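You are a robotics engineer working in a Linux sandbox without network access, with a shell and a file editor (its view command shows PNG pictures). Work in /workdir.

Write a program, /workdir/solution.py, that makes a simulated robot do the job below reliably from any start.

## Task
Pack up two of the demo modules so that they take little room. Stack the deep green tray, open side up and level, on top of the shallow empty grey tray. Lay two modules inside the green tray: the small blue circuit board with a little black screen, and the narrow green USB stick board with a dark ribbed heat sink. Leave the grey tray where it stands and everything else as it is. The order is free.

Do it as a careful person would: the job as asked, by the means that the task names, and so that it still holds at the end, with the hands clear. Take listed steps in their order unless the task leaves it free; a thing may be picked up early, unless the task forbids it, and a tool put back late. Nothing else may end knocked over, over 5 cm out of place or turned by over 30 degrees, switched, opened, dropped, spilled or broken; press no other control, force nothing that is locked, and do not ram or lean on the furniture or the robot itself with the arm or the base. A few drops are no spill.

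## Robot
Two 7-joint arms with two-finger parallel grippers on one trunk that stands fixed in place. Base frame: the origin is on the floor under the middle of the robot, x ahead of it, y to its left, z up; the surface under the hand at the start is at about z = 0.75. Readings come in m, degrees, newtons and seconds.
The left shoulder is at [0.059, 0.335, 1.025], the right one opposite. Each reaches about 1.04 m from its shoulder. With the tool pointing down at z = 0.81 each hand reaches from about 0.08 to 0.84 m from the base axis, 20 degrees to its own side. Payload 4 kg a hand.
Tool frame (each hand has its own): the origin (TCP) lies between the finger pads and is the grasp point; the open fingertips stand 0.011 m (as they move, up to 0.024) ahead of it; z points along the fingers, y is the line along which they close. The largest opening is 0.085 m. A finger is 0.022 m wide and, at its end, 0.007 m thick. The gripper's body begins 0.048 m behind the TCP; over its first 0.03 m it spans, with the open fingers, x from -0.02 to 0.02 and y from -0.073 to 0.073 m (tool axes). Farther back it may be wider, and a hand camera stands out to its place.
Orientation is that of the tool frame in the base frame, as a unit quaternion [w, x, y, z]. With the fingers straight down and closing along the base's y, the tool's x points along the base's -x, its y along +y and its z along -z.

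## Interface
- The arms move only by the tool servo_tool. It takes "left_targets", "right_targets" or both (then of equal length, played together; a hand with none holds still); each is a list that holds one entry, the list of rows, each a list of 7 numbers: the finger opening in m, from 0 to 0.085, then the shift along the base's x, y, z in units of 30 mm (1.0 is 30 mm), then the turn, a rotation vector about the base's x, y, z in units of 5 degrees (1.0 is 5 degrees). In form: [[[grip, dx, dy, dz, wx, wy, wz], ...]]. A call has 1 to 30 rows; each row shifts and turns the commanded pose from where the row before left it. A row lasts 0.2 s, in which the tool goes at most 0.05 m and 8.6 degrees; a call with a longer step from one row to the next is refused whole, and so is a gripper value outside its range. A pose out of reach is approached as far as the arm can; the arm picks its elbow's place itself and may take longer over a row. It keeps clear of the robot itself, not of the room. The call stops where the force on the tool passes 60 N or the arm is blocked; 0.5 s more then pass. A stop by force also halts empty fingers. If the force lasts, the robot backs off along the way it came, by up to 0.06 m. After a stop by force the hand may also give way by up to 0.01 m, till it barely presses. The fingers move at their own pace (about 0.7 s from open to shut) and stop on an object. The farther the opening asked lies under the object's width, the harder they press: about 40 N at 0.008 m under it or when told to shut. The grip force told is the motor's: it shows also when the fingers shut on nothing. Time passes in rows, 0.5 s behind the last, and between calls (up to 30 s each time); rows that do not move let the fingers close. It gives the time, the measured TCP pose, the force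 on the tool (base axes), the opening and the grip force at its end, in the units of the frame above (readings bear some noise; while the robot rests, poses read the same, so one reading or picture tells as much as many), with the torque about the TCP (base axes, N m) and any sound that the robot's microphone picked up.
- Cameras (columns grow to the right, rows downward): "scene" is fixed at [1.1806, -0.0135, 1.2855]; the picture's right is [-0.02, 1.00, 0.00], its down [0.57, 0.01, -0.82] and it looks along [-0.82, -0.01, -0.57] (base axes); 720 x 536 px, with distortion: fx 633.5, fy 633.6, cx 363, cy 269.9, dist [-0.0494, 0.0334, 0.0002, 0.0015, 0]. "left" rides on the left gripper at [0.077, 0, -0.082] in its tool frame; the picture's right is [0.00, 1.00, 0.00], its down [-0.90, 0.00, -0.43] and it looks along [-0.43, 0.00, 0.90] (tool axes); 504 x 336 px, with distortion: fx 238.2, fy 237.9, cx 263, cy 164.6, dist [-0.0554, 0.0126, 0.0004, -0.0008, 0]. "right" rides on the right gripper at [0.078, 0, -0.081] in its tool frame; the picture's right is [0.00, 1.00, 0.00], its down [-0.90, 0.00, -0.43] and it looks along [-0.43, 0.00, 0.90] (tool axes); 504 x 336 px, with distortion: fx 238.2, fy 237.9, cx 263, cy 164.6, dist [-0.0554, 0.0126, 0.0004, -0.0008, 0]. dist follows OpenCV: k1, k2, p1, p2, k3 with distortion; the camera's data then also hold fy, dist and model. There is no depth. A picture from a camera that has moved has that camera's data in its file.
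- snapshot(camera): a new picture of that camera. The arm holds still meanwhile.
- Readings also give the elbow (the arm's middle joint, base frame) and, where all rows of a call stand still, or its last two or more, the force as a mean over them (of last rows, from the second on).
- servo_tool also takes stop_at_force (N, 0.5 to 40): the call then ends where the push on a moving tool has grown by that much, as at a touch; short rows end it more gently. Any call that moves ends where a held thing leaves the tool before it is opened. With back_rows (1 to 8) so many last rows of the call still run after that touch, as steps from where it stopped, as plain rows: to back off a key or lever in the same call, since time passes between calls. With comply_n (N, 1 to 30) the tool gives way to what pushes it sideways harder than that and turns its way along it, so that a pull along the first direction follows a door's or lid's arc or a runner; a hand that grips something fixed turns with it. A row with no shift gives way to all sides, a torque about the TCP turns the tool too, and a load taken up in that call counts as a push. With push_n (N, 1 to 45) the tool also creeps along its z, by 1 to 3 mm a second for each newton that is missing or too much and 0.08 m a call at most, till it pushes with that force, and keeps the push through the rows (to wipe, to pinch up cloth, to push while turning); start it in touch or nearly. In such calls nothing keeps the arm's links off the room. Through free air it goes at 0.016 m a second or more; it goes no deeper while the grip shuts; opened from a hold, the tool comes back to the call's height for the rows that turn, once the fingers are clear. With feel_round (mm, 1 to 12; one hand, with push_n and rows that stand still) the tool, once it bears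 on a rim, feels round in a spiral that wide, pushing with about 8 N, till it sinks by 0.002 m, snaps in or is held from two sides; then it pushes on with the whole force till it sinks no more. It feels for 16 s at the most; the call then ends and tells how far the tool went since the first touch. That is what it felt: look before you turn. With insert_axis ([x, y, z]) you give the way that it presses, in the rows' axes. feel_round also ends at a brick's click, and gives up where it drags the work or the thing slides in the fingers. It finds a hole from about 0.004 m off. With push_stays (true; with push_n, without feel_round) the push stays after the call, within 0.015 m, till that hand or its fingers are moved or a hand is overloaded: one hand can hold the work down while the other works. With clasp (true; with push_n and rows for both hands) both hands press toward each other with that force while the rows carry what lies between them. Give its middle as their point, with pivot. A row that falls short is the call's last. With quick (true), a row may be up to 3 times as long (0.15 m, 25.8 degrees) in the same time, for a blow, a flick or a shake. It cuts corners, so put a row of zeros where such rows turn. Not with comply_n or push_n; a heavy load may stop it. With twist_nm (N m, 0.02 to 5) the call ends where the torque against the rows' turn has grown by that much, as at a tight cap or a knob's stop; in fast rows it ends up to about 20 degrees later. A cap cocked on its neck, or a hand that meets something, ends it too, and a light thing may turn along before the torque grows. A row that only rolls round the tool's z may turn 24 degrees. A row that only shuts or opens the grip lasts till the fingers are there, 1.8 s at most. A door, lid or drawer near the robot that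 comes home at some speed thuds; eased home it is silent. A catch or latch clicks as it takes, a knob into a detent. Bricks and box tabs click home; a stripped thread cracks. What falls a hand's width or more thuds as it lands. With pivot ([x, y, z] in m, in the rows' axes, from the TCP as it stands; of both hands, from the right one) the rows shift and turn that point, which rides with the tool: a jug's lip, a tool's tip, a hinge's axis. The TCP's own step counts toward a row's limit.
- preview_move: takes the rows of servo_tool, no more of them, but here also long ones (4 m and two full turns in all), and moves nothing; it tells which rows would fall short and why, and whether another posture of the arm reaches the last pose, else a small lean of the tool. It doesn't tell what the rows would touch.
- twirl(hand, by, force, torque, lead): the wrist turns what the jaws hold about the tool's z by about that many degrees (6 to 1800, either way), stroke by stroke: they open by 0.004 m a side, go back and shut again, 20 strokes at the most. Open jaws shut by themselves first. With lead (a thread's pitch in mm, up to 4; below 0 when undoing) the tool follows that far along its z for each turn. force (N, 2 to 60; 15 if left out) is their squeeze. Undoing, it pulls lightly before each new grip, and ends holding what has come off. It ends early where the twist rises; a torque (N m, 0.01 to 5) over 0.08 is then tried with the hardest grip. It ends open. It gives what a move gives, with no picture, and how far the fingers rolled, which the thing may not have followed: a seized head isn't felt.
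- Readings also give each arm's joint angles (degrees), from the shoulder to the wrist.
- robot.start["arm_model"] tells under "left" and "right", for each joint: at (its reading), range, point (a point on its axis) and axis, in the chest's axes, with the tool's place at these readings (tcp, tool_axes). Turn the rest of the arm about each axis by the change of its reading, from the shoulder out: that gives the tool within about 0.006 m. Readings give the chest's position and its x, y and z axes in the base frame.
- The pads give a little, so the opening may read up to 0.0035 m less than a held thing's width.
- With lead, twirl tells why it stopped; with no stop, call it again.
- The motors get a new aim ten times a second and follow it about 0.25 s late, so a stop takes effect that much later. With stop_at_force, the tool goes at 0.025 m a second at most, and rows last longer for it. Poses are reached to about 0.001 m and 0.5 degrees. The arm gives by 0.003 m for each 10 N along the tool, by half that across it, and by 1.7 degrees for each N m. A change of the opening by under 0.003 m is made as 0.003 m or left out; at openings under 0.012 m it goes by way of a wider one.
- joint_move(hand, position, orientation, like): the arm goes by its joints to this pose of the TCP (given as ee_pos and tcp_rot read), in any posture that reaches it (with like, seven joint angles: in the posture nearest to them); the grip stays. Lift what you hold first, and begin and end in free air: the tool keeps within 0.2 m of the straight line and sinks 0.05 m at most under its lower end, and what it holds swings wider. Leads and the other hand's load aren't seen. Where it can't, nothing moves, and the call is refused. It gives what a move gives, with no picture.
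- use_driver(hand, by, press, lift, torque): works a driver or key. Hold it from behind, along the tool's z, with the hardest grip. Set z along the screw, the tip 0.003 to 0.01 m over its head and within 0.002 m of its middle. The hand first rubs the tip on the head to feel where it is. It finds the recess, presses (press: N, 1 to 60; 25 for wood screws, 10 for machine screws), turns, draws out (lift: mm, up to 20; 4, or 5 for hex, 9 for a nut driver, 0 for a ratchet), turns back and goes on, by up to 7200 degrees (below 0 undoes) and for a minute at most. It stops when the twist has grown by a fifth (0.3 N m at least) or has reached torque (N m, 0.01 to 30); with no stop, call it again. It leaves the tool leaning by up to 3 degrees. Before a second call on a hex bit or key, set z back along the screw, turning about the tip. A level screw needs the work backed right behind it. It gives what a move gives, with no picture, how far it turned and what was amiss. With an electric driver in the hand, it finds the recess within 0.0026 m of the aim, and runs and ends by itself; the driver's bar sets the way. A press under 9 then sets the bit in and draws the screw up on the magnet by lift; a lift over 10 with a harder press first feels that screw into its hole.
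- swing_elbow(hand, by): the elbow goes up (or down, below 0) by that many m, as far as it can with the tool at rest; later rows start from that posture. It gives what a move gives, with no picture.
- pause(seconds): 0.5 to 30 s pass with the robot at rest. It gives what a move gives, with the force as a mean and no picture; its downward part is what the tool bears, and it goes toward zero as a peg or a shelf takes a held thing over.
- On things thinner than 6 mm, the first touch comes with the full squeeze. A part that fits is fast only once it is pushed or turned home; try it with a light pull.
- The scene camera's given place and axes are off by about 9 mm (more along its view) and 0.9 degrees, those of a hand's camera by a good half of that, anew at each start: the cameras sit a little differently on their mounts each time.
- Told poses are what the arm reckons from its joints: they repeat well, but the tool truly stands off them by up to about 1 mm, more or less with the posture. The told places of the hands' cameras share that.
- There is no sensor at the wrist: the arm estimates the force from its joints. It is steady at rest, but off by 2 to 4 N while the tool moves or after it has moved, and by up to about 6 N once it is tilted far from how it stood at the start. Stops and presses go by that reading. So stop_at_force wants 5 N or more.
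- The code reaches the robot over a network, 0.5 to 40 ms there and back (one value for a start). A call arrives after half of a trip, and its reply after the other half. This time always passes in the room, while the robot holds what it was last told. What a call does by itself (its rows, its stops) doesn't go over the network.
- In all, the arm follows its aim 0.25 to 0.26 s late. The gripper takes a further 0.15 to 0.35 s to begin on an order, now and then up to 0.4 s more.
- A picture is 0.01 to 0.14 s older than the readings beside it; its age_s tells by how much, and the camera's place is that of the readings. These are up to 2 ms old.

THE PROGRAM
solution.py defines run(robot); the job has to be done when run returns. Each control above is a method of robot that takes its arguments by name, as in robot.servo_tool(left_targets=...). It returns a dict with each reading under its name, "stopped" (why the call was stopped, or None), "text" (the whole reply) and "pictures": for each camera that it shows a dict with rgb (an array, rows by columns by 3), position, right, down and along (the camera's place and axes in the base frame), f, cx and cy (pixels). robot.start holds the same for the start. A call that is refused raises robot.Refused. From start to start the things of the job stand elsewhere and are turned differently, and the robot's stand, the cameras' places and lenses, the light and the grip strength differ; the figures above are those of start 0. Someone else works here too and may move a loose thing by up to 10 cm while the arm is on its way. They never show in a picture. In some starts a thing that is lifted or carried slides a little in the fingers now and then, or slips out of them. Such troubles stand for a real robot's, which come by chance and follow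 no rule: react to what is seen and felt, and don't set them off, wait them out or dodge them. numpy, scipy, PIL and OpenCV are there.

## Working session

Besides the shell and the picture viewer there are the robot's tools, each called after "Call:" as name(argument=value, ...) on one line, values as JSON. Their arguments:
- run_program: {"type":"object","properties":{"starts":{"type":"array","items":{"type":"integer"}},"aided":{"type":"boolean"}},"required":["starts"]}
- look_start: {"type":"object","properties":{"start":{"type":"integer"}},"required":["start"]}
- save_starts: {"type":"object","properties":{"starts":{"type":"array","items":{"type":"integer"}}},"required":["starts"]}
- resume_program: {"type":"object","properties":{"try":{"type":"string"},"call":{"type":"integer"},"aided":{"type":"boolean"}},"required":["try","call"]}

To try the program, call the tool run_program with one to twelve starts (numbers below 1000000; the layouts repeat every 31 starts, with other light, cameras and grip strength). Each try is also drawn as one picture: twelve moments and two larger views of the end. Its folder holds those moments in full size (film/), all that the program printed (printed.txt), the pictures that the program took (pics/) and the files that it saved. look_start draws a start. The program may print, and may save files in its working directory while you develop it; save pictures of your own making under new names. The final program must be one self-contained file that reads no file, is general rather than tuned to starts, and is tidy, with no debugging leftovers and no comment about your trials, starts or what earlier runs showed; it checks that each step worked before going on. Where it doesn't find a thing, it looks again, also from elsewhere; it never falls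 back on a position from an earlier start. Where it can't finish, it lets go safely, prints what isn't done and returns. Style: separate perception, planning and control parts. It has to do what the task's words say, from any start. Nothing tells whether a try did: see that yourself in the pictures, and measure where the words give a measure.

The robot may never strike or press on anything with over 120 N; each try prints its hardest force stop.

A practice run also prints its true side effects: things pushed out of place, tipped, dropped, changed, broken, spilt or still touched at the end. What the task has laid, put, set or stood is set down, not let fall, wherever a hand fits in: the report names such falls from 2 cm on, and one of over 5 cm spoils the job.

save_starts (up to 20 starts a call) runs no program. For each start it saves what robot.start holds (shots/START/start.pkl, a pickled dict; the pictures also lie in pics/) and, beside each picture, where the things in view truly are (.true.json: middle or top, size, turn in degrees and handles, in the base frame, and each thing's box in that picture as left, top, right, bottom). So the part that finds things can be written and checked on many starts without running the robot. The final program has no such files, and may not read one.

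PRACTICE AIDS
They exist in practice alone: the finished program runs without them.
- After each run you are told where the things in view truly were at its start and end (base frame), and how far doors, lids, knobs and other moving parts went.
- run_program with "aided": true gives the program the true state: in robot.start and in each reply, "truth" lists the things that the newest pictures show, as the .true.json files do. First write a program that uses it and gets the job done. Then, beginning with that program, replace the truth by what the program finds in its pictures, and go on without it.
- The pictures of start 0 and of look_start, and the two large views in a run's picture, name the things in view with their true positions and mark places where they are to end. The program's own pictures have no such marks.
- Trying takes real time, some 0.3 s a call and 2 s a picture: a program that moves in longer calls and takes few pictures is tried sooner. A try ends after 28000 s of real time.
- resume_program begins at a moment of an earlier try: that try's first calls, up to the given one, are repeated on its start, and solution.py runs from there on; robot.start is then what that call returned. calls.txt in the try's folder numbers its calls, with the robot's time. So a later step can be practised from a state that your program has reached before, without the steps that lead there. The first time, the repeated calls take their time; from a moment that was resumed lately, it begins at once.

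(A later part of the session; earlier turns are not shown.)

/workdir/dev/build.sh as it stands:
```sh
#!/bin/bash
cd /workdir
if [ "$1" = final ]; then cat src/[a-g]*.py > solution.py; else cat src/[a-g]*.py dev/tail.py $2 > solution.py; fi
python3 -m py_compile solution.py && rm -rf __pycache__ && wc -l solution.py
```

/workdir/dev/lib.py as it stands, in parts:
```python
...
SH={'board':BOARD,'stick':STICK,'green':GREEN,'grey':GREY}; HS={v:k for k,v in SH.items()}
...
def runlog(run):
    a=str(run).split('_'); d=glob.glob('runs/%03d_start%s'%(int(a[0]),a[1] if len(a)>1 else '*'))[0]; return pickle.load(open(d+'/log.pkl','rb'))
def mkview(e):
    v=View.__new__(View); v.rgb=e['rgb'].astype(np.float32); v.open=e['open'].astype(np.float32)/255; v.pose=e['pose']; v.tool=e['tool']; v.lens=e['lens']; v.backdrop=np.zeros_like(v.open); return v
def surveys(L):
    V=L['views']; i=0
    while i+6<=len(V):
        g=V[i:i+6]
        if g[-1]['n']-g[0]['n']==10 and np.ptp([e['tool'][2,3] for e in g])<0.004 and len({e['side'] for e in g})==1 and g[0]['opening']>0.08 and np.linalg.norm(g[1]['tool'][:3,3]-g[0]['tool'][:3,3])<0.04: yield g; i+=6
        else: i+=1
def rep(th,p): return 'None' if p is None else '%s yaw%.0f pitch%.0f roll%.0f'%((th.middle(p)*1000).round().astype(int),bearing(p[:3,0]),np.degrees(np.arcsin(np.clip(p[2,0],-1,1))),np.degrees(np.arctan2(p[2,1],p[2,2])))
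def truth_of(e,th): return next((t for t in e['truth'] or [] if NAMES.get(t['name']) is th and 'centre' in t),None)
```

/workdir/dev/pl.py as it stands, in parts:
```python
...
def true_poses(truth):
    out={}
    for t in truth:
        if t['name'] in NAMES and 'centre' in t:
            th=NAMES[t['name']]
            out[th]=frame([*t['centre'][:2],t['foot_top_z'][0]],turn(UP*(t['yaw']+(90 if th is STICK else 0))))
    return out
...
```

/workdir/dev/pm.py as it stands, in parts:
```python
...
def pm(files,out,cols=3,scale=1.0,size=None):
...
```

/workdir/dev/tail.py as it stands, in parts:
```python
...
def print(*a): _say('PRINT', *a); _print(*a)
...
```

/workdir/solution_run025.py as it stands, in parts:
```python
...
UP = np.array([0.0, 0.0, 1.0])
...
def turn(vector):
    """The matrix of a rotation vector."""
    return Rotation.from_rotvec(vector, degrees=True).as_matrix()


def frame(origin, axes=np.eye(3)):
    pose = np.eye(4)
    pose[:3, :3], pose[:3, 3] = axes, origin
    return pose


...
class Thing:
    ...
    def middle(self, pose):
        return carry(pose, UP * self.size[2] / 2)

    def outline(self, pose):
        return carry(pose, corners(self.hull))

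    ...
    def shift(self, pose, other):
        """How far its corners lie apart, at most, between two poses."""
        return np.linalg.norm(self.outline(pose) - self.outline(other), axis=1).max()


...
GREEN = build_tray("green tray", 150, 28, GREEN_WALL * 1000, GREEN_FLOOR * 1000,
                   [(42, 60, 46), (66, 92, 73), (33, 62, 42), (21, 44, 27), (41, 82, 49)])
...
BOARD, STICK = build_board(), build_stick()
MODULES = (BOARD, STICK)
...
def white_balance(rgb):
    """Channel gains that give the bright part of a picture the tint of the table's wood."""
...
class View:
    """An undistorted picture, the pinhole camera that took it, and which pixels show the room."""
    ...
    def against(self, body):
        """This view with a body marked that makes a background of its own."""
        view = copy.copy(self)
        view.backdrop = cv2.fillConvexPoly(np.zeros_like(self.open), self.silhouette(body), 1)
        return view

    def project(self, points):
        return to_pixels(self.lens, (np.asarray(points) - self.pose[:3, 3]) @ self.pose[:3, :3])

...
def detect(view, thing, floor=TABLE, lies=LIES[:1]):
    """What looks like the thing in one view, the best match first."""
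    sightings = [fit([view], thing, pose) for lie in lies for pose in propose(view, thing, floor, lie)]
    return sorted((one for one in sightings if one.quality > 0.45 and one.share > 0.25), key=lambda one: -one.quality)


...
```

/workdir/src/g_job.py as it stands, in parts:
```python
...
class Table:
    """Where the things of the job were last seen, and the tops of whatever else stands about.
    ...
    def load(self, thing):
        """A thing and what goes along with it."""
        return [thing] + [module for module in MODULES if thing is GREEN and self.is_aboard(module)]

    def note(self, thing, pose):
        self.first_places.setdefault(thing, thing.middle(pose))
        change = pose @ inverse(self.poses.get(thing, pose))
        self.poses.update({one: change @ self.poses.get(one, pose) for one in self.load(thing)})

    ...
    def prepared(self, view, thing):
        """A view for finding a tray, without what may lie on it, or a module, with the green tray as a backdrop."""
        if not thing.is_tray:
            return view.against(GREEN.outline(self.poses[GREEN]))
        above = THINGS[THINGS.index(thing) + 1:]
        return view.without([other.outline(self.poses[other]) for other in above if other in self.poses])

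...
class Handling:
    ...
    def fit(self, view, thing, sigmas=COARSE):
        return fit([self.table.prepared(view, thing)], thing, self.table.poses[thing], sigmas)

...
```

Call:
run_program(starts=[110,111,112,113,114,115,116,117,118,119,120])

```text
start 110: the program ran to its end; ended at 242 s after 188 calls; force stops 0; side effects: none; picture: runs/027_start110/film.png
truly, at the start (base frame, m): green dice tray middle [0.575, 0.047, 0.764], turned 175.0 degrees; grey plate tray middle [0.566, -0.168, 0.756], turned -45.0 degrees; blue signer board middle [0.933, 0.2, 0.759], turned 169.0 degrees; green dice tray top [0.575, 0.047, 0.752], turned -95.0 degrees; green stick miner middle [0.669, 0.208, 0.758], turned 0.0 degrees; laminated guide board middle [0.857, 0.33, 0.752], turned 180.0 degrees; black touchscreen wallet middle [0.866, -0.137, 0.756], turned -169.0 degrees; round power plug middle [0.859, -0.235, 0.755], turned 90.0 degrees; orange opening pick middle [0.877, -0.104, 0.751], turned 176.0 degrees
truly, at the end (base frame, m): green dice tray middle [0.57, -0.168, 0.776], turned -134.0 degrees; blue signer board middle [0.57, -0.142, 0.772], turned -133.0 degrees; green dice tray top [0.57, -0.168, 0.764], turned -44.0 degrees; green stick miner middle [0.573, -0.199, 0.772], turned -47.0 degrees; signer select button middle [0.555, -0.159, 0.782], slid to -0.0 (shut 0.0, open 0.0); signer a key middle [0.591, -0.129, 0.78], slid to -0.0 (shut 0.0, open 0.0); signer b key middle [0.587, -0.125, 0.78], slid to -0.0 (shut 0.0, open 0.0); signer c key middle [0.582, -0.121, 0.78], slid to -0.0 (shut 0.0, open 0.0); spray bottle middle [0.56, -0.775, 0.885], turned -90.0 degrees; grey signer memory card middle [0.59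, -0.121, 0.768], turned 137.0 degrees
truly, parts that move: centre punch tip slides from 0 (shut) to 12 (open) mm: -0 at the start, -0 to -0 on the way, -0 at the end; cased miner fan turns from 0 (shut) to 360 (open) degrees: 0 at the start, 0 to 0 on the way, 0 at the end; bare miner board fan turns from 0 (shut) to 360 (open) degrees: 0 at the start, 0 to 0 on the way, 0 at the end; signer select button slides from 0 (shut) to 0 (open) mm: -0 at the start, -0 to -0 on the way, -0 at the end; cased miner page button slides from 0 (shut) to 1 (open) mm: -0 at the start, -0 to -0 on the way, -0 at the end; cased miner reset button slides from 0 (shut) to 1 (open) mm: -0 at the start, -0 to -0 on the way, -0 at the end; signer b key slides from 0 (shut) to 0 (open) mm: -0 at the start, -0 to -0 on the way, -0 at the end; signer a key slides from 0 (shut) to 0 (open) mm: -0 at the start, -0 to -0 on the way, -0 at the end
Done: both modules lie in the green tray, which stands on the grey tray.

start 111: the program ran to its end; ended at 215 s after 176 calls; force stops 0; side effects: none; picture: runs/027_start111/film.png
truly, at the start (base frame, m): green dice tray middle [0.59, 0.017, 0.764], turned -33.0 degrees; grey plate tray middle [0.616, -0.215, 0.756], turned 55.0 degrees; blue signer board middle [0.816, 0.054, 0.759], turned 131.0 degrees; green dice tray top [0.59, 0.017, 0.752], turned 57.0 degrees; green stick miner middle [0.619, 0.258, 0.758], turned 0.0 degrees; touchscreen wallet side button middle [0.781, -0.057, 0.757], slid to -0.0 (shut 0.0, open 0.0); round power plug middle [0.809, -0.185, 0.755], turned 90.0 degrees; black touchscreen wallet middle [0.816, -0.087, 0.756], turned -169.0 degrees; laminated guide board middle [0.807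, 0.38, 0.752], turned 180.0 degrees; orange opening pick middle [0.827, -0.054, 0.751], turned 176.0 degrees; white charging plug middle [0.811, -0.385, 0.754], turned 90.0 degrees
truly, at the end (base frame, m): green dice tray middle [0.618, -0.216, 0.776], turned -35.0 degrees; grey plate tray middle [0.616, -0.215, 0.756], turned 55.0 degrees; blue signer board middle [0.653, -0.206, 0.772], turned 144.0 degrees; green dice tray top [0.618, -0.216, 0.764], turned 55.0 degrees; green stick miner middle [0.593, -0.231, 0.772], turned 54.0 degrees; spray bottle trigger middle [0.51, -0.688, 0.975], turned to -0.0 degrees (shut 0.0, open 20.0); spray bottle middle [0.51, -0.725, 0.885], turned -90.0 degrees; grey signer memory card middle [0.675, -0.224, 0.768], turned 54.0 degrees
truly, parts that move: touchscreen wallet side button slides from 0 (shut) to 0 (open) mm: -0 at the start, -0 to -0 on the way, -0 at the end; spray bottle trigger turns from 0 (shut) to 20 (open) degrees: -0 at the start, -0 to -0 on the way, -0 at the end; centre punch tip slides from 0 (shut) to 12 (open) mm: -0 at the start, -0 to -0 on the way, -0 at the end; wallet on key slides from 0 (shut) to 1 (open) mm: -0 at the start, -0 to -0 on the way, -0 at the end; signer select button slides from 0 (shut) to 0 (open) mm: -0 at the start, -0 to -0 on the way, -0 at the end; wallet ok key slides from 0 (shut) to 1 (open) mm: -0 at the start, -0 to -0 on the way, -0 at the end; cased miner fan turns from 0 (shut) to 360 (open) degrees: 0 at the start, 0 to 0 on the way, 0 at the end; cased miner reset button slides from 0 (shut) to 1 (open) mm: -0 at the start, -0 to -0 on the way, -0 at the end
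Done: both modules lie in the green tray, which stands on the grey tray.

start 112: the program ran to its end; ended at 232 s after 177 calls; force stops 0; side effects: none; picture: runs/027_start112/film.png
truly, at the start (base frame, m): green dice tray middle [0.604, -0.135, 0.764], turned -54.0 degrees; grey plate tray middle [0.555, -0.332, 0.756], turned -174.0 degrees; blue signer board middle [0.843, -0.076, 0.759], turned 77.0 degrees; green dice tray top [0.604, -0.135, 0.752], turned 36.0 degrees; green stick miner middle [0.669, 0.158, 0.758], turned 0.0 degrees; round power plug middle [0.859, -0.285, 0.755], turned 90.0 degrees; white charging plug middle [0.861, -0.485, 0.754], turned 90.0 degrees; chip card reader middle [0.85, -0.566, 0.771], turned 180.0 degrees; black touchscreen wallet middle [0.866, -0.187, 0.756], turned -169.0 degrees
truly, at the end (base frame, m): green dice tray middle [0.556, -0.332, 0.776], turned -84.0 degrees; blue signer board middle [0.578, -0.35, 0.772], turned 6.0 degrees; green dice tray top [0.556, -0.332, 0.764], turned 6.0 degrees; green stick miner middle [0.544, -0.307, 0.772], turned -88.0 degrees
truly, parts that move: wallet on key slides from 0 (shut) to 1 (open) mm: -0 at the start, -0 to -0 on the way, -0 at the end; wallet ok key slides from 0 (shut) to 1 (open) mm: -0 at the start, -0 to -0 on the way, -0 at the end; wallet down key slides from 0 (shut) to 1 (open) mm: -0 at the start, -0 to -0 on the way, -0 at the end; wallet f key slides from 0 (shut) to 1 (open) mm: -0 at the start, -0 to -0 on the way, -0 at the end; cased miner fan turns from 0 (shut) to 360 (open) degrees: 0 at the start, 0 to 0 on the way, 0 at the end; touchscreen wallet side button slides from 0 (shut) to 0 (open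) mm: -0 at the start, -0 to -0 on the way, -0 at the end; signer select button slides from 0 (shut) to 0 (open) mm: -0 at the start, -0 to -0 on the way, -0 at the end; signer b key slides from 0 (shut) to 0 (open) mm: -0 at the start, -0 to -0 on the way, -0 at the end
Done: both modules lie in the green tray, which stands on the grey tray.

start 113: the program ran to its end; ended at 257 s after 216 calls; force stops 0; side effects: none; picture: runs/027_start113/film.png
truly, at the start (base frame, m): green dice tray middle [0.63, 0.028, 0.764], turned -3.0 degrees; grey plate tray middle [0.65, -0.302, 0.756], turned -164.0 degrees; blue signer board middle [0.785, 0.102, 0.759], turned 42.0 degrees; green dice tray top [0.63, 0.028, 0.752], turned 87.0 degrees; green stick miner middle [0.619, 0.208, 0.758], turned 0.0 degrees; laminated guide board middle [0.807, 0.33, 0.752], turned 180.0 degrees
truly, at the end (base frame, m): green dice tray middle [0.649, -0.301, 0.776], turned -74.0 degrees; grey plate tray middle [0.65, -0.302, 0.756], turned -164.0 degrees; blue signer board middle [0.681, -0.315, 0.772], turned -74.0 degrees; green dice tray top [0.649, -0.301, 0.764], turned 16.0 degrees; green stick miner middle [0.603, -0.291, 0.772], turned 14.0 degrees; spray bottle middle [0.51, -0.775, 0.885], turned -90.0 degrees
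truly, parts that move: centre punch tip slides from 0 (shut) to 12 (open) mm: -0 at the start, -0 to -0 on the way, -0 at the end; cased miner fan turns from 0 (shut) to 360 (open) degrees: 0 at the start, 0 to 0 on the way, 0 at the end; touchscreen wallet side button slides from 0 (shut) to 0 (open) mm: -0 at the start, -0 to -0 on the way, -0 at the end; signer select button slides from 0 (shut) to 0 (open) mm: -0 at the start, -0 to -0 on the way, -0 at the end; cased miner reset button slides from 0 (shut) to 1 (open) mm: -0 at the start, -0 to -0 on the way, -0 at the end; cased miner page button slides from 0 (shut) to 1 (open) mm: -0 at the start, -0 to -0 on the way, -0 at the end; signer b key slides from 0 (shut) to 0 (open) mm: -0 at the start, -0 to -0 on the way, -0 at the end; signer a key slides from 0 (shut) to 0 (open) mm: -0 at the start, -0 to -0 on the way, -0 at the end
Setback: the hand touched something on its way to the green tray.
Done: both modules lie in the green tray, which stands on the grey tray.

start 114: the program ran to its end; ended at 218 s after 182 calls; force stops 0; side effects: none; picture: runs/027_start114/film.png
truly, at the start (base frame, m): green dice tray middle [0.704, 0.021, 0.764], turned -134.0 degrees; grey plate tray middle [0.755, -0.302, 0.756], turned 113.0 degrees; blue signer board middle [0.902, 0.128, 0.759], turned 81.0 degrees; green dice tray top [0.704, 0.021, 0.752], turned -44.0 degrees; green stick miner middle [0.719, 0.258, 0.758], turned 0.0 degrees
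truly, at the end (base frame, m): green dice tray middle [0.754, -0.301, 0.776], turned -156.0 degrees; grey plate tray middle [0.755, -0.302, 0.756], turned 113.0 degrees; blue signer board middle [0.764, -0.324, 0.772], turned 23.0 degrees; green dice tray top [0.754, -0.301, 0.764], turned -66.0 degrees; green stick miner middle [0.75, -0.273, 0.772], turned -70.0 degrees; spray bottle middle [0.61, -0.725, 0.885], turned -90.0 degrees; grey signer memory card middle [0.737, -0.335, 0.768], turned -67.0 degrees
truly, parts that move: cased miner fan turns from 0 (shut) to 360 (open) degrees: 0 at the start, 0 to 0 on the way, 0 at the end; touchscreen wallet side button slides from 0 (shut) to 0 (open) mm: -0 at the start, -0 to -0 on the way, -0 at the end; signer select button slides from 0 (shut) to 0 (open) mm: -0 at the start, -0 to -0 on the way, -0 at the end; signer b key slides from 0 (shut) to 0 (open) mm: -0 at the start, -0 to -0 on the way, -0 at the end; cased miner reset button slides from 0 (shut) to 1 (open) mm: -0 at the start, -0 to -0 on the way, -0 at the end; cased miner page button slides from 0 (shut) to 1 (open) mm: -0 at the start, -0 to -0 on the way, -0 at the end; signer a key slides from 0 (shut) to 0 (open) mm: -0 at the start, -0 to -0 on the way, -0 at the end; signer c key slides from 0 (shut) to 0 (open) mm: -0 at the start, -0 to -0 on the way, -0 at the end
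Done: both modules lie in the green tray, which stands on the grey tray.

start 115: the program ran to its end; ended at 251 s after 191 calls; force stops 0; side effects: none; picture: runs/027_start115/film.png
truly, at the start (base frame, m): green dice tray middle [0.606, -0.145, 0.764], turned 7.0 degrees; grey plate tray middle [0.552, -0.328, 0.756], turned 2.0 degrees; blue signer board middle [0.856, 0.162, 0.759], turned 113.0 degrees; green dice tray top [0.606, -0.145, 0.752], turned 97.0 degrees; green stick miner middle [0.669, 0.208, 0.758], turned 0.0 degrees; laminated guide board middle [0.857, 0.33, 0.752], turned 180.0 degrees; grey signer memory card middle [0.867, 0.136, 0.755], turned 23.0 degrees
truly, at the end (base frame, m): green dice tray middle [0.553, -0.327, 0.776], turned 3.0 degrees; grey plate tray middle [0.552, -0.328, 0.756], turned 2.0 degrees; blue signer board middle [0.524, -0.308, 0.772], turned 93.0 degrees; green dice tray top [0.553, -0.327, 0.764], turned 93.0 degrees; green stick miner middle [0.577, -0.336, 0.772], turned 2.0 degrees; signer a key middle [0.519, -0.331, 0.78], slid to -0.0 (shut 0.0, open 0.0); grey signer memory card middle [0.525, -0.336, 0.768], turned 3.0 degrees; spray bottle middle [0.56, -0.775, 0.885], turned -90.0 degrees
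truly, parts that move: centre punch tip slides from 0 (shut) to 12 (open) mm: -0 at the start, -0 to -0 on the way, -0 at the end; cased miner fan turns from 0 (shut) to 360 (open) degrees: 0 at the start, 0 to 0 on the way, 0 at the end; touchscreen wallet side button slides from 0 (shut) to 0 (open) mm: -0 at the start, -0 to -0 on the way, -0 at the end; signer select button slides from 0 (shut) to 0 (open) mm: -0 at the start, -0 to -0 on the way, -0 at the end; cased miner reset button slides from 0 (shut) to 1 (open) mm: -0 at the start, -0 to -0 on the way, -0 at the end; cased miner page button slides from 0 (shut) to 1 (open) mm: -0 at the start, -0 to -0 on the way, -0 at the end; signer b key slides from 0 (shut) to 0 (open) mm: -0 at the start, -0 to -0 on the way, -0 at the end; signer a key slides from 0 (shut) to 0 (open) mm: -0 at the start, -0 to -0 on the way, -0 at the end
Done: both modules lie in the green tray, which stands on the grey tray.

start 116: the program ran to its end; ended at 215 s after 180 calls; force stops 0; side effects: none; picture: runs/027_start116/film.png
truly, at the start (base frame, m): green dice tray middle [0.58, -0.009, 0.764], turned -44.0 degrees; grey plate tray middle [0.609, -0.404, 0.756], turned -9.0 degrees; blue signer board middle [0.767, 0.095, 0.759], turned 127.0 degrees; green dice tray top [0.58, -0.009, 0.752], turned 46.0 degrees; green stick miner middle [0.619, 0.208, 0.758], turned 0.0 degrees; round power plug middle [0.809, -0.235, 0.755], turned 90.0 degrees; black touchscreen wallet middle [0.816, -0.137, 0.756], turned -169.0 degrees; grey signer memory card middle [0.784, 0.072, 0.755], turned 37.0 degrees; orange opening pick middle [0.827, -0.104, 0.751], turned 176.0 degrees; laminated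 guide board middle [0.807, 0.33, 0.752], turned 180.0 degrees; white charging plug middle [0.811, -0.435, 0.754], turned 90.0 degrees
truly, at the end (base frame, m): green dice tray middle [0.611, -0.403, 0.776], turned -9.0 degrees; grey plate tray middle [0.609, -0.404, 0.756], turned -9.0 degrees; blue signer board middle [0.635, -0.38, 0.772], turned 172.0 degrees; green dice tray top [0.611, -0.403, 0.764], turned 81.0 degrees; green stick miner middle [0.596, -0.431, 0.772], turned 82.0 degrees; grey signer memory card middle [0.663, -0.385, 0.768], turned 82.0 degrees; spray bottle middle [0.51, -0.775, 0.885], turned -90.0 degrees
truly, parts that move: centre punch tip slides from 0 (shut) to 12 (open) mm: -0 at the start, -0 to -0 on the way, -0 at the end; signer select button slides from 0 (shut) to 0 (open) mm: -0 at the start, -0 to -0 on the way, -0 at the end; cased miner reset button slides from 0 (shut) to 1 (open) mm: -0 at the start, -0 to -0 on the way, -0 at the end; touchscreen wallet side button slides from 0 (shut) to 0 (open) mm: -0 at the start, -0 to -0 on the way, -0 at the end; cased miner fan turns from 0 (shut) to 360 (open) degrees: 0 at the start, 0 to 0 on the way, 0 at the end; signer b key slides from 0 (shut) to 0 (open) mm: -0 at the start, -0 to -0 on the way, -0 at the end; signer a key slides from 0 (shut) to 0 (open) mm: -0 at the start, -0 to -0 on the way, -0 at the end; signer c key slides from 0 (shut) to 0 (open) mm: -0 at the start, -0 to -0 on the way, -0 at the end
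Done: both modules lie in the green tray, which stands on the grey tray.

start 117: the program ran to its end; ended at 233 s after 183 calls; force stops 0; side effects: none; picture: runs/027_start117/film.png
truly, at the start (base frame, m): green dice tray middle [0.591, -0.067, 0.764], turned 84.0 degrees; grey plate tray middle [0.565, -0.349, 0.756], turned 80.0 degrees; blue signer board middle [0.813, 0.106, 0.759], turned -88.0 degrees; green dice tray top [0.591, -0.067, 0.752], turned 174.0 degrees; green stick miner middle [0.669, 0.208, 0.758], turned 0.0 degrees
truly, at the end (base frame, m): green dice tray middle [0.57, -0.348, 0.776], turned -9.0 degrees; grey plate tray middle [0.565, -0.349, 0.756], turned 80.0 degrees; blue signer board middle [0.589, -0.377, 0.772], turned 170.0 degrees; green dice tray top [0.57, -0.348, 0.764], turned 81.0 degrees; green stick miner middle [0.568, -0.319, 0.772], turned -100.0 degrees; spray bottle middle [0.56, -0.775, 0.885], turned -90.0 degrees
truly, parts that move: touchscreen wallet side button slides from 0 (shut) to 0 (open) mm: -0 at the start, -0 to -0 on the way, -0 at the end; cased miner fan turns from 0 (shut) to 360 (open) degrees: 0 at the start, 0 to 0 on the way, 0 at the end; cased miner reset button slides from 0 (shut) to 1 (open) mm: -0 at the start, -0 to -0 on the way, -0 at the end; signer select button slides from 0 (shut) to 0 (open) mm: -0 at the start, -0 to -0 on the way, -0 at the end; cased miner page button slides from 0 (shut) to 1 (open) mm: -0 at the start, -0 to -0 on the way, -0 at the end; signer b key slides from 0 (shut) to 0 (open) mm: -0 at the start, -0 to -0 on the way, -0 at the end; signer c key slides from 0 (shut) to 0 (open) mm: -0 at the start, -0 to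 -0 on the way, -0 at the end; signer a key slides from 0 (shut) to 0 (open) mm: -0 at the start, -0 to -0 on the way, -0 at the end
Done: both modules lie in the green tray, which stands on the grey tray.

start 118: the program ran to its end; ended at 263 s after 213 calls; force stops 0; side effects: none; picture: runs/027_start118/film.png
truly, at the start (base frame, m): green dice tray middle [0.625, -0.003, 0.764], turned 78.0 degrees; grey plate tray middle [0.619, -0.29, 0.756], turned -145.0 degrees; blue signer board middle [0.892, 0.058, 0.759], turned 92.0 degrees; green dice tray top [0.625, -0.003, 0.752], turned 168.0 degrees; green stick miner middle [0.669, 0.208, 0.758], turned 0.0 degrees; laminated guide board middle [0.857, 0.33, 0.752], turned 180.0 degrees
truly, at the end (base frame, m): green dice tray middle [0.621, -0.291, 0.776], turned 125.0 degrees; grey plate tray middle [0.619, -0.29, 0.756], turned -145.0 degrees; blue signer board middle [0.643, -0.275, 0.772], turned 124.0 degrees; green dice tray top [0.621, -0.291, 0.764], turned -145.0 degrees; green stick miner middle [0.591, -0.296, 0.772], turned 35.0 degrees; spray bottle trigger middle [0.56, -0.738, 0.975], turned to -0.0 degrees (shut 0.0, open 20.0); grey signer memory card middle [0.659, -0.298, 0.768], turned 34.0 degrees; spray bottle middle [0.56, -0.775, 0.885], turned -90.0 degrees
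truly, parts that move: spray bottle trigger turns from 0 (shut) to 20 (open) degrees: -0 at the start, -0 to -0 on the way, -0 at the end; cased miner fan turns from 0 (shut) to 360 (open) degrees: 0 at the start, 0 to 0 on the way, 0 at the end; wallet on key slides from 0 (shut) to 1 (open) mm: -0 at the start, -0 to -0 on the way, -0 at the end; touchscreen wallet side button slides from 0 (shut) to 0 (open) mm: -0 at the start, -0 to -0 on the way, -0 at the end; wallet ok key slides from 0 (shut) to 1 (open) mm: -0 at the start, -0 to -0 on the way, -0 at the end; wallet f key slides from 0 (shut) to 1 (open) mm: -0 at the start, -0 to -0 on the way, -0 at the end; centre punch tip slides from 0 (shut) to 12 (open) mm: -0 at the start, -0 to -0 on the way, -0 at the end; signer select button slides from 0 (shut) to 0 (open) mm: -0 at the start, -0 to -0 on the way, -0 at the end
Setback: the USB stick board is not where it was.
Done: both modules lie in the green tray, which stands on the grey tray.

start 119: the program ran to its end; ended at 231 s after 181 calls; force stops 0; side effects: none; picture: runs/027_start119/film.png
truly, at the start (base frame, m): green dice tray middle [0.746, -0.072, 0.764], turned 3.0 degrees; grey plate tray middle [0.586, -0.362, 0.756], turned 94.0 degrees; blue signer board middle [0.88, 0.002, 0.759], turned -14.0 degrees; green dice tray top [0.746, -0.072, 0.752], turned 93.0 degrees; green stick miner middle [0.719, 0.158, 0.758], turned 0.0 degrees; round power plug middle [0.909, -0.285, 0.755], turned 90.0 degrees
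truly, at the end (base frame, m): green dice tray middle [0.587, -0.36, 0.776], turned 5.0 degrees; grey plate tray middle [0.586, -0.362, 0.756], turned 94.0 degrees; blue signer board middle [0.607, -0.331, 0.772], turned 4.0 degrees; green dice tray top [0.587, -0.36, 0.764], turned 95.0 degrees; green stick miner middle [0.578, -0.383, 0.772], turned 94.0 degrees; grey signer memory card middle [0.579, -0.333, 0.768], turned -86.0 degrees
truly, parts that move: wallet down key slides from 0 (shut) to 1 (open) mm: -0 at the start, -0 to -0 on the way, -0 at the end; wallet ok key slides from 0 (shut) to 1 (open) mm: -0 at the start, -0 to -0 on the way, -0 at the end; wallet on key slides from 0 (shut) to 1 (open) mm: -0 at the start, -0 to -0 on the way, -0 at the end; cased miner fan turns from 0 (shut) to 360 (open) degrees: 0 at the start, 0 to 0 on the way, 0 at the end; touchscreen wallet side button slides from 0 (shut) to 0 (open) mm: -0 at the start, -0 to -0 on the way, -0 at the end; wallet f key slides from 0 (shut) to 1 (open) mm: -0 at the start, -0 to -0 on the way, -0 at the end; signer select button slides from 0 (shut) to 0 (open) mm: -0 at the start, -0 to -0 on the way, -0 at the end; cased miner reset button slides from 0 (shut) to 1 (open) mm: -0 at the start, -0 to -0 on the way, -0 at the end
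Done: both modules lie in the green tray, which stands on the grey tray.

start 120: the program ran to its end; ended at 256 s after 193 calls; force stops 0; side effects: none; picture: runs/027_start120/film.png
truly, at the start (base frame, m): green dice tray middle [0.715, -0.133, 0.764], turned -60.0 degrees; grey plate tray middle [0.693, -0.425, 0.756], turned 106.0 degrees; blue signer board middle [0.922, 0.135, 0.759], turned 2.0 degrees; green dice tray top [0.715, -0.133, 0.752], turned 30.0 degrees; green stick miner middle [0.719, 0.158, 0.758], turned 0.0 degrees; round power plug middle [0.91, -0.285, 0.755], turned 90.0 degrees
truly, at the end (base frame, m): green dice tray middle [0.697, -0.425, 0.776], turned -74.0 degrees; grey plate tray middle [0.693, -0.425, 0.756], turned 106.0 degrees; blue signer board middle [0.711, -0.401, 0.772], turned -75.0 degrees; green dice tray top [0.697, -0.425, 0.764], turned 16.0 degrees; green stick miner middle [0.678, -0.446, 0.772], turned 15.0 degrees
truly, parts that move: wallet down key slides from 0 (shut) to 1 (open) mm: -0 at the start, -0 to -0 on the way, -0 at the end; wallet on key slides from 0 (shut) to 1 (open) mm: -0 at the start, -0 to -0 on the way, -0 at the end; wallet ok key slides from 0 (shut) to 1 (open) mm: -0 at the start, -0 to -0 on the way, -0 at the end; wallet f key slides from 0 (shut) to 1 (open) mm: -0 at the start, -0 to -0 on the way, -0 at the end; touchscreen wallet side button slides from 0 (shut) to 0 (open) mm: -0 at the start, -0 to -0 on the way, -0 at the end; cased miner fan turns from 0 (shut) to 360 (open) degrees: 0 at the start, 0 to 0 on the way, 0 at the end; bare miner board fan turns from 0 (shut) to 360 (open) degrees: 0 at the start, 0 to 0 on the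 way, 0 at the end; signer select button slides from 0 (shut) to 0 (open) mm: -0 at the start, -0 to -0 on the way, -0 at the end
Done: both modules lie in the green tray, which stands on the grey tray.
```

```bash
cd /workdir; cp solution.py solution_run027.py; dev/build.sh dev
```

```text
1809 solution.py
```

Call:
run_program(starts=[113,118], aided=true)

```text
start 113: the program ran to its end; ended at 310 s after 268 calls; force stops 0; side effects: none; picture: runs/028_start113/film.png
truly, at the start (base frame, m): green dice tray middle [0.63, 0.028, 0.764], turned -3.0 degrees; grey plate tray middle [0.65, -0.302, 0.756], turned -164.0 degrees; blue signer board middle [0.785, 0.102, 0.759], turned 42.0 degrees; green dice tray top [0.63, 0.028, 0.752], turned 87.0 degrees; green stick miner middle [0.619, 0.208, 0.758], turned 0.0 degrees; laminated guide board middle [0.807, 0.33, 0.752], turned 180.0 degrees
truly, at the end (base frame, m): green dice tray middle [0.65, -0.3, 0.776], turned 16.0 degrees; grey plate tray middle [0.65, -0.302, 0.756], turned -164.0 degrees; blue signer board middle [0.662, -0.269, 0.772], turned 15.0 degrees; green dice tray top [0.65, -0.3, 0.764], turned 106.0 degrees; green stick miner middle [0.647, -0.33, 0.772], turned 101.0 degrees; grey signer memory card middle [0.635, -0.277, 0.768], turned -75.0 degrees; spray bottle middle [0.51, -0.775, 0.885], turned -90.0 degrees
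truly, parts that move: centre punch tip slides from 0 (shut) to 12 (open) mm: -0 at the start, -0 to -0 on the way, -0 at the end; cased miner fan turns from 0 (shut) to 360 (open) degrees: 0 at the start, 0 to 0 on the way, 0 at the end; signer select button slides from 0 (shut) to 0 (open) mm: -0 at the start, -0 to -0 on the way, -0 at the end; touchscreen wallet side button slides from 0 (shut) to 0 (open) mm: -0 at the start, -0 to -0 on the way, -0 at the end; cased miner reset button slides from 0 (shut) to 1 (open) mm: -0 at the start, -0 to -0 on the way, -0 at the end; cased miner page button slides from 0 (shut) to 1 (open) mm: -0 at the start, -0 to -0 on the way, -0 at the end; signer b key slides from 0 (shut) to 0 (open) mm: -0 at the start, -0 to -0 on the way, -0 at the end; signer a key slides from 0 (shut) to 0 (open) mm: -0 at the start, -0 to -0 on the way, -0 at the end
Setback: the blue board slipped out of the fingers.
Setback: the USB stick board slipped out of the fingers.
Done: both modules lie in the green tray, which stands on the grey tray.

start 118: the program ran to its end; ended at 227 s after 181 calls; force stops 0; side effects: none; picture: runs/028_start118/film.png
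truly, at the start (base frame, m): green dice tray middle [0.625, -0.003, 0.764], turned 78.0 degrees; grey plate tray middle [0.619, -0.29, 0.756], turned -145.0 degrees; blue signer board middle [0.892, 0.058, 0.759], turned 92.0 degrees; green dice tray top [0.625, -0.003, 0.752], turned 168.0 degrees; green stick miner middle [0.669, 0.208, 0.758], turned 0.0 degrees; laminated guide board middle [0.857, 0.33, 0.752], turned 180.0 degrees
truly, at the end (base frame, m): green dice tray middle [0.62, -0.292, 0.776], turned 125.0 degrees; grey plate tray middle [0.619, -0.29, 0.756], turned -145.0 degrees; blue signer board middle [0.642, -0.278, 0.772], turned 124.0 degrees; green dice tray top [0.62, -0.292, 0.764], turned -145.0 degrees; green stick miner middle [0.593, -0.297, 0.772], turned 35.0 degrees; spray bottle trigger middle [0.56, -0.738, 0.975], turned to -0.0 degrees (shut 0.0, open 20.0); grey signer memory card middle [0.657, -0.302, 0.768], turned 34.0 degrees; spray bottle middle [0.56, -0.775, 0.885], turned -90.0 degrees
truly, parts that move: spray bottle trigger turns from 0 (shut) to 20 (open) degrees: -0 at the start, -0 to -0 on the way, -0 at the end; cased miner fan turns from 0 (shut) to 360 (open) degrees: 0 at the start, 0 to 0 on the way, 0 at the end; wallet on key slides from 0 (shut) to 1 (open) mm: -0 at the start, -0 to -0 on the way, -0 at the end; touchscreen wallet side button slides from 0 (shut) to 0 (open) mm: -0 at the start, -0 to -0 on the way, -0 at the end; wallet ok key slides from 0 (shut) to 1 (open) mm: -0 at the start, -0 to -0 on the way, -0 at the end; wallet f key slides from 0 (shut) to 1 (open) mm: -0 at the start, -0 to -0 on the way, -0 at the end; centre punch tip slides from 0 (shut) to 12 (open) mm: -0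 at the start, -0 to -0 on the way, -0 at the end; signer select button slides from 0 (shut) to 0 (open) mm: -0 at the start, -0 to -0 on the way, -0 at the end
Done: both modules lie in the green tray, which stands on the grey tray.
```

```bash
cd /workdir; awk '$1>=135 && $1<=178' runs/027_start113/calls.txt | awk '{printf "%s:%s:%s ", $1,$2,substr($4,1,4)}'; echo; python3 - <<'E'
import glob,json,os
import numpy as np
for f in sorted(glob.glob('runs/027_start113/pics/*.json')):
    n=int(os.path.basename(f)[:3])
    if 130<n<200:
        j=json.load(open(f)); print(os.path.basename(f)[:-5],np.round(np.array(j['position'])*1000).astype(int),end='; ')
E
```

```text
135:167.6:snap 136:168.7:serv 137:168.8:snap 138:169.9:serv 139:170.0:snap 140:171.1:serv 141:171.1:snap 142:176.2:serv 143:177.2:serv 144:177.2:snap 145:178.4:serv 146:178.5:snap 147:179.6:serv 148:182.2:serv 149:183.7:serv 150:185.6:serv 151:185.7:snap 152:186.8:serv 153:186.8:snap 154:187.9:serv 155:188.0:snap 156:189.1:serv 157:189.2:snap 158:190.3:serv 159:190.3:snap 160:191.5:serv 161:191.5:snap 162:201.0:serv 163:201.1:snap 164:202.2:serv 165:202.3:snap 166:203.4:serv 167:203.4:snap 168:204.6:serv 169:204.6:snap 170:205.8:serv 171:205.8:snap 172:206.9:serv 173:207.0:snap 174:213.2:serv 175:214.1:serv 176:214.2:snap 177:215.4:serv 178:215.5:snap 
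132_left [ 653   18 1004]; 134_left [ 680   37 1004]; 136_left [ 643   74 1004]; 138_left [ 590   51 1004]; 140_left [ 601   -6 1004]; 143_left [ 652  -16 1003]; 147_right [ 645 -183  970]; 149_right [ 620 -143  970]; 152_right [ 643 -230  970]; 154_right [ 676 -304  996]; 156_right [ 689 -272  996]; 158_right [ 639 -261  996]; 160_right [ 606 -307  997]; 162_right [ 644 -350  996]; 164_right [ 693 -332  996]; 168_right [702 -48 928]; 170_right [700 -54 900]; 176_right [ 647   36 1004]; 178_right [ 644   69 1002]; 180_right [ 594   54 1004]; 182_right [ 588   -2 1004]; 184_right [ 643  -22 1003]; 186_right [ 676   18 1003]; 189_right [ 671 -304  996]; 191_right [ 685 -272  995]; 193_right [ 634 -260  995]; 195_right [ 601 -307  996]; 197_right [ 639 -351  995]; 199_right [ 688 -332  995]; 
```

```bash
cd /workdir; python3 - <<'E'
import cv2,numpy as np
ims=[cv2.resize(cv2.imread(f'runs/027_start113/pics/{n}_right.png'),None,fx=1.3,fy=1.3,interpolation=cv2.INTER_CUBIC) for n in ('168','170')]
cv2.imwrite('dev/m1.png',np.hstack(ims))
import json
for n in ('168','170'):
    j=json.load(open(f'runs/027_start113/pics/{n}_right.json')); print({k:np.round(j[k],3).tolist() for k in ('position','right','along')})
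E
```

```text
{'position': [0.702, -0.048, 0.928], 'right': [-0.068, -0.998, 0.006], 'along': [-0.431, 0.024, -0.902]}
{'position': [0.7, -0.054, 0.9], 'right': [-0.077, -0.997, 0.006], 'along': [-0.431, 0.028, -0.902]}
```

View /workdir/dev/m1.png

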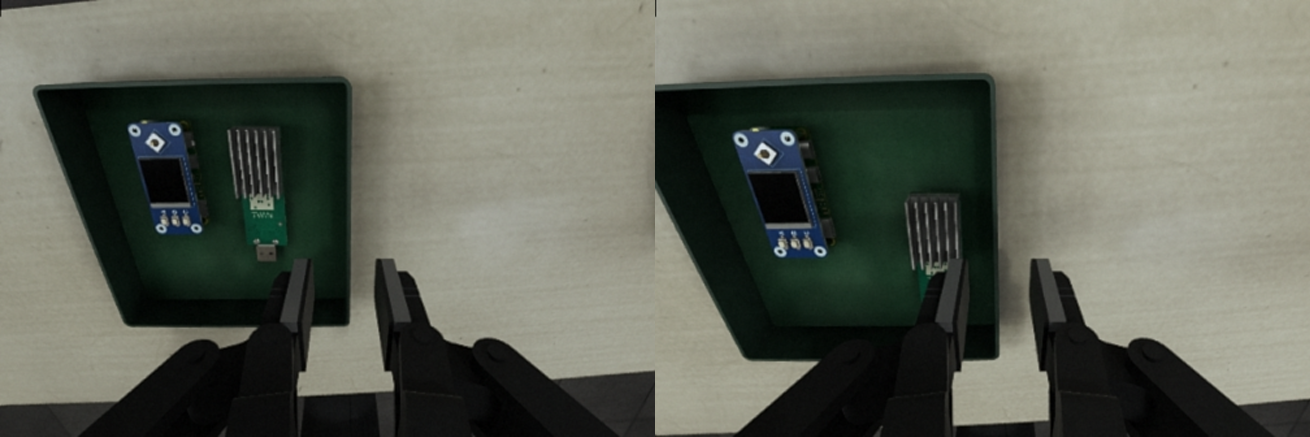

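```bash
cd /workdir; cat dev/pl.py; cat > dev/t_aboard.py <<'E'
exec(open('dev/lib.py').read())
import re
rows=[]
for f in sorted(glob.glob('runs/02[0-8]_start*/log.txt')):
    ns=[int(l.split()[0]) for l in open(f) if 'fit confirm green' in l]
    if not ns: continue
    L=pickle.load(open(f[:-3]+'pkl','rb'))
    V={e['n']:e for e in L['views']}
    for n in ns:
        if n not in V: continue
        e=V[n]; v=mkview(e); T=Table(); T.poses={SH[k]:p for k,p in e['poses'].items()}
        s=fit([T.prepared(v,GREEN)],GREEN,T.poses[GREEN]); T.note(GREEN,s.pose)
        for m in T.load(GREEN)[1:]:
            a=fit([T.prepared(v,m)],m,T.poses[m])
            rows.append((round(float(a.alike),2),round(float(a.quality),2),round(float(a.share),2),round(1000*m.shift(a.pose,T.poses[m])),HS[m],f[5:-8],n,round(1000*e['tool'][2,3])))
print(len(rows))
print(*sorted(rows)[:14],sep='\n'); print(); print(*sorted(rows,key=lambda r:-r[3])[:8],sep='\n')
E
time python3 dev/t_aboard.py
```

```text
import os,sys,pickle,glob,time
sys.path.insert(0,'dev'); from pm import pm
for _f in sorted(glob.glob('src/[a-g]*.py')): exec(compile(open(_f).read(),_f,'exec'))
NAMES={'blue signer board':BOARD,'green stick miner':STICK,'green dice tray':GREEN,'grey plate tray':GREY}
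def true_poses(truth):
    out={}
    for t in truth:
        if t['name'] in NAMES and 'centre' in t:
            th=NAMES[t['name']]
            out[th]=frame([*t['centre'][:2],t['foot_top_z'][0]],turn(UP*(t['yaw']+(90 if th is STICK else 0))))
    return out
def load(f):
    log=pickle.load(open(f,'rb')); M={'scene':np.eye(4)}; G={}
    for cam in ('left','right','scene'):
        es=[e for e in log if e['cam']==cam]; G[cam]=white_balance(es[0]['pic']['rgb'])
        if cam!='scene': M[cam]=find_mount_error([View(e['pic'],G[cam]) for e in es if e['read'][cam+'_opening']>0.084])
    for e in log:
        c=e['cam']; e['cal']=M[c] is not None and c!='scene'
        e['view']=View(e['pic'],G[c],M[c] if M[c] is not None else np.eye(4),None if c=='scene' else e['read'][c+'_opening'])
    return log
def err(th,p,q):
    return (p[:3,3]-q[:3,3])*1000, wrap(bearing(p[:3,0])-bearing(q[:3,0]),90 if th.is_tray else 360)
def draw(view,items,scale=2,mask=True):
    im=view.rgb.clip(0,255).astype(np.uint8)[...,::-1].copy()
    if mask: im[view.open<0.5]=im[view.open<0.5]//2+np.array([60,0,60],np.uint8)
    im=cv2.resize(im,None,fx=scale,fy=scale,interpolation=cv2.INTER_CUBIC)
    for th,pose,col in items:
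        uv=(view.project(carry(pose,corners(th.hull)))+.5)*scale
        for i in range(8):
            for b in (1,2,4):
                if i&b: cv2.line(im,tuple(uv[i].astype(int).tolist()),tuple(uv[i^b].astype(int).tolist()),col,1)
    return im
238
(0.04, 0.3, 0.09, 19, 'stick', '023_start4', 597, 780)
(0.22, 0.26, 0.9, 1, 'board', '021_start34', 192, 847)
(0.33, 0.33, 0.91, 3, 'board', '020_start22', 127, 847)
(0.33, 0.56, 0.52, 2, 'stick', '020_start23', 171, 780)
(0.46, 0.6, 0.57, 5, 'stick', '028_start113', 229, 782)
(0.47, 0.52, 0.92, 2, 'board', '022_start18', 140, 846)
(0.47, 0.56, 0.74, 11, 'stick', '020_start27', 170, 781)
(0.49, 0.63, 0.54, 5, 'stick', '022_start23', 230, 781)
(0.52, 0.67, 0.53, 3, 'stick', '022_start18', 145, 781)
(0.53, 0.54, 0.93, 2, 'board', '020_start18', 238, 819)
(0.56, 0.66, 0.57, 4, 'stick', '021_start36', 163, 781)
(0.58, 0.59, 0.9, 3, 'board', '022_start18', 142, 820)
(0.6, 0.7, 0.75, 2, 'stick', '022_start23', 227, 818)
(0.61, 0.55, 0.79, 3, 'board', '020_start27', 170, 781)

(0.04, 0.3, 0.09, 19, 'stick', '023_start4', 597, 780)
(0.71, 0.47, 0.29, 14, 'stick', '024_start12', 277, 781)
(0.47, 0.56, 0.74, 11, 'stick', '020_start27', 170, 781)
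(0.72, 0.52, 0.34, 8, 'stick', '024_start12', 312, 799)
(0.82, 0.8, 0.44, 8, 'stick', '024_start4', 403, 793)
(0.63, 0.71, 0.62, 6, 'stick', '020_start18', 241, 781)
(0.83, 0.59, 0.32, 6, 'stick', '023_start7', 223, 792)
(0.95, 0.89, 0.37, 5, 'stick', '020_start24', 206, 782)
real	0m30.221s
user	0m28.196s
sys	0m1.942s
```

```bash
cd /workdir; python3 - <<'E'
exec(open('dev/lib.py').read())
ims=[]
for run,n in (('21_34',192),('20_22',127)):
    e=next(e for e in runlog(run)['views'] if e['n']==n); ims.append(cv2.resize(e['rgb'][...,::-1],None,fx=1.3,fy=1.3,interpolation=cv2.INTER_CUBIC))
cv2.imwrite('dev/m1.png',np.hstack(ims))
E
```

```text
(no output)
```

View /workdir/dev/m1.png

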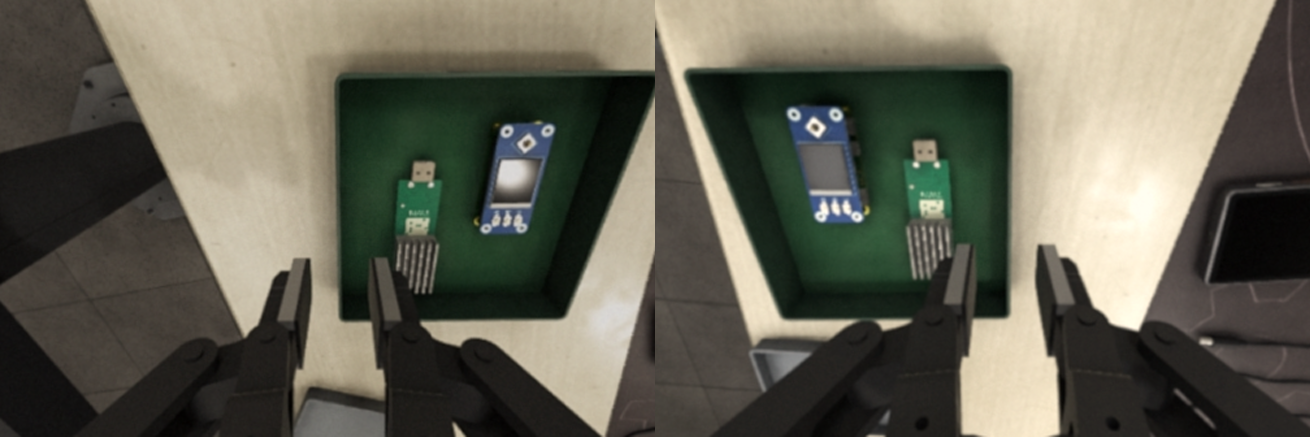

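```bash
cd /workdir; cat dev/pm.py; cat > dev/t_glare.py <<'E'
exec(open('dev/lib.py').read())
def one(f):
    try: L=pickle.load(open(f,'rb'))
    except Exception: return []
    out=[]
    if not L.get('views') or 'tool' not in L['views'][0] or 'opening' not in L['views'][0]: return []
    for g in surveys(L):
        t=truth_of(g[0],BOARD)
        if t is None or t['tilt']>3: continue
        pose=true_poses(g[0]['truth'])[BOARD]
        qs=[]
        for e in g:
            v=mkview(e); tg=truth_of(e,GREEN)
            if tg: v=v.against(GREEN.outline(true_poses(e['truth'])[GREEN]))
            s=fit([v],BOARD,pose); qs.append((s.quality,s.share))
        mid=mkview(g[0]).project(BOARD.middle(pose))
        if min(s for q,s in qs)>0.8 and np.linalg.norm(mid-[263,165])<90: out.append((f[5:-8],g[0]['n'],[round(float(q),2) for q,s in qs]))
    return out
R=sum(pm(one,sorted(glob.glob('runs/01[4-9]_start*/log.pkl')+glob.glob('runs/02*_start*/log.pkl'))),[])
pickle.dump(R,open('/tmp/glare.pkl','wb'))
Q=np.array([r[2] for r in R]); print(len(R),'first',np.percentile(Q[:,0],[0,2,5,10,50]),'mean',np.percentile(Q.mean(1),[0,2,5,10,50]),'any',np.mean(Q<0.6))
print(*sorted(R,key=lambda r:min(r[2]))[:12],sep='\n')
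E
time python3 dev/t_glare.py
```

```text
import cv2,numpy as np,sys,glob
def pm(files,out,cols=3,scale=1.0,size=None):
    ims=[]
    for f in files:
        im=cv2.imread(f) if isinstance(f,str) else f
        if size is None: size=(int(im.shape[1]*scale),int(im.shape[0]*scale))
        im=cv2.resize(im,size,interpolation=cv2.INTER_AREA if size[0]<im.shape[1] else cv2.INTER_CUBIC)
        if isinstance(f,str): cv2.putText(im,f.split('/')[-1][:-4],(5,18),0,0.6,(0,0,255),2)
        ims.append(im)
    while len(ims)%cols: ims.append(np.zeros_like(ims[0]))
    cv2.imwrite(out,np.vstack([np.hstack(ims[i:i+cols]) for i in range(0,len(ims),cols)]))
if __name__=='__main__':
    pm(sys.argv[4:],sys.argv[1],int(sys.argv[2]),float(sys.argv[3]))Traceback (most recent call last):
  File "/workdir/dev/t_glare.py", line 19, in <module>
    R=sum(pm(one,sorted(glob.glob('runs/01[4-9]_start*/log.pkl')+glob.glob('runs/02*_start*/log.pkl'))),[])
          ~~^^^^^^^^^^^^^^^^^^^^^^^^^^^^^^^^^^^^^^^^^^^^^^^^^^^^^^^^^^^^^^^^^^^^^^^^^^^^^^^^^^^^^^^^^^^
  File "/workdir/dev/pm.py", line 4, in pm
    for f in files:
             ^^^^^
TypeError: 'function' object is not iterable

real	0m0.493s
user	0m0.647s
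sys	0m0.047s
```

```bash
cd /workdir; sed -i 's/R=sum(pm(one,/R=sum(map(one,/' dev/t_glare.py; time python3 dev/t_glare.py
```

```text
244 first [0.69 0.89 0.94 0.95 0.96] mean [0.67333333 0.87263333 0.9405     0.94833333 0.96      ] any 0.0
('024_start12', 193, [0.7, 0.7, 0.69, 0.7, 0.6, 0.65])
('024_start12', 205, [0.69, 0.7, 0.69, 0.71, 0.64, 0.69])
('023_start1', 382, [0.87, 0.86, 0.8, 0.8, 0.88, 0.88])
('023_start1', 414, [0.86, 0.87, 0.82, 0.81, 0.88, 0.88])
('019_start14', 34, [0.95, 0.96, 0.95, 0.82, 0.95, 0.96])
('023_start1', 446, [0.89, 0.88, 0.84, 0.82, 0.88, 0.9])
('023_start1', 480, [0.89, 0.89, 0.84, 0.83, 0.89, 0.9])
('023_start1', 370, [0.91, 0.9, 0.87, 0.88, 0.9, 0.9])
('023_start1', 434, [0.91, 0.9, 0.89, 0.89, 0.91, 0.88])
('023_start1', 468, [0.9, 0.9, 0.9, 0.9, 0.91, 0.88])
('016_start16', 21, [0.96, 0.96, 0.89, 0.95, 0.95, 0.95])
('023_start1', 402, [0.91, 0.9, 0.89, 0.89, 0.9, 0.9])
real	2m11.294s
user	2m7.202s
sys	0m3.967s
```

```bash
cd /workdir; sed -i 's/rows.append((round(float(a.alike),2)/rows.append((round(float(a.explained),2)/' dev/t_aboard.py; python3 dev/t_aboard.py | head -8; cat > /tmp/t.py <<'E'
exec(open('dev/lib.py').read())
import json
from PIL import Image
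def pic(n):
    j=json.load(open(f'runs/027_start113/pics/{n}_right.json')); j['rgb']=np.array(Image.open(f'runs/027_start113/pics/{n}_right.png').convert('RGB')); return j
g=white_balance(pic('168')['rgb'])
a,b=(View(pic(n),g,opening=0.025) for n in ('168','170'))
T=Table(); T.note(GREEN,fit([a],GREEN,frame([0.63,0.028,0.75],turn(UP*-3))).pose)
for m in MODULES:
    s=detect(T.prepared(a,m),m,0.752)[0]; T.note(m,s.pose); print(rep(m,s.pose),s.quality)
T.note(GREEN,fit([T.prepared(b,GREEN)],GREEN,T.poses[GREEN]).pose)
for m in MODULES:
    s=fit([T.prepared(b,m)],m,T.poses[m]); print(m.name,s.explained,s.alike,s.share,m.shift(s.pose,T.poses[m]))
E
python3 /tmp/t.py
```

```text
238
(0.22, 0.47, 0.29, 14, 'stick', '024_start12', 277, 781)
(0.3, 0.26, 0.9, 1, 'board', '021_start34', 192, 847)
(0.33, 0.52, 0.34, 8, 'stick', '024_start12', 312, 799)
(0.34, 0.33, 0.91, 3, 'board', '020_start22', 127, 847)
(0.36, 0.59, 0.32, 6, 'stick', '023_start7', 223, 792)
(0.49, 0.55, 0.79, 3, 'board', '020_start27', 170, 781)
(0.5, 0.64, 0.93, 1, 'board', '023_start4', 597, 780)
[651  53 760] yaw-4 pitch0 roll0 0.9162762840669418
[634   3 760] yaw174 pitch0 roll0 0.9375855696729017
blue board 0.8849996328353882 0.9135906789792084 0.8895687336749463 0.0003626836684589304
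USB stick board -5.258124828338623 0.5461343703246905 0.7902545009456016 0.032076884261890586
```

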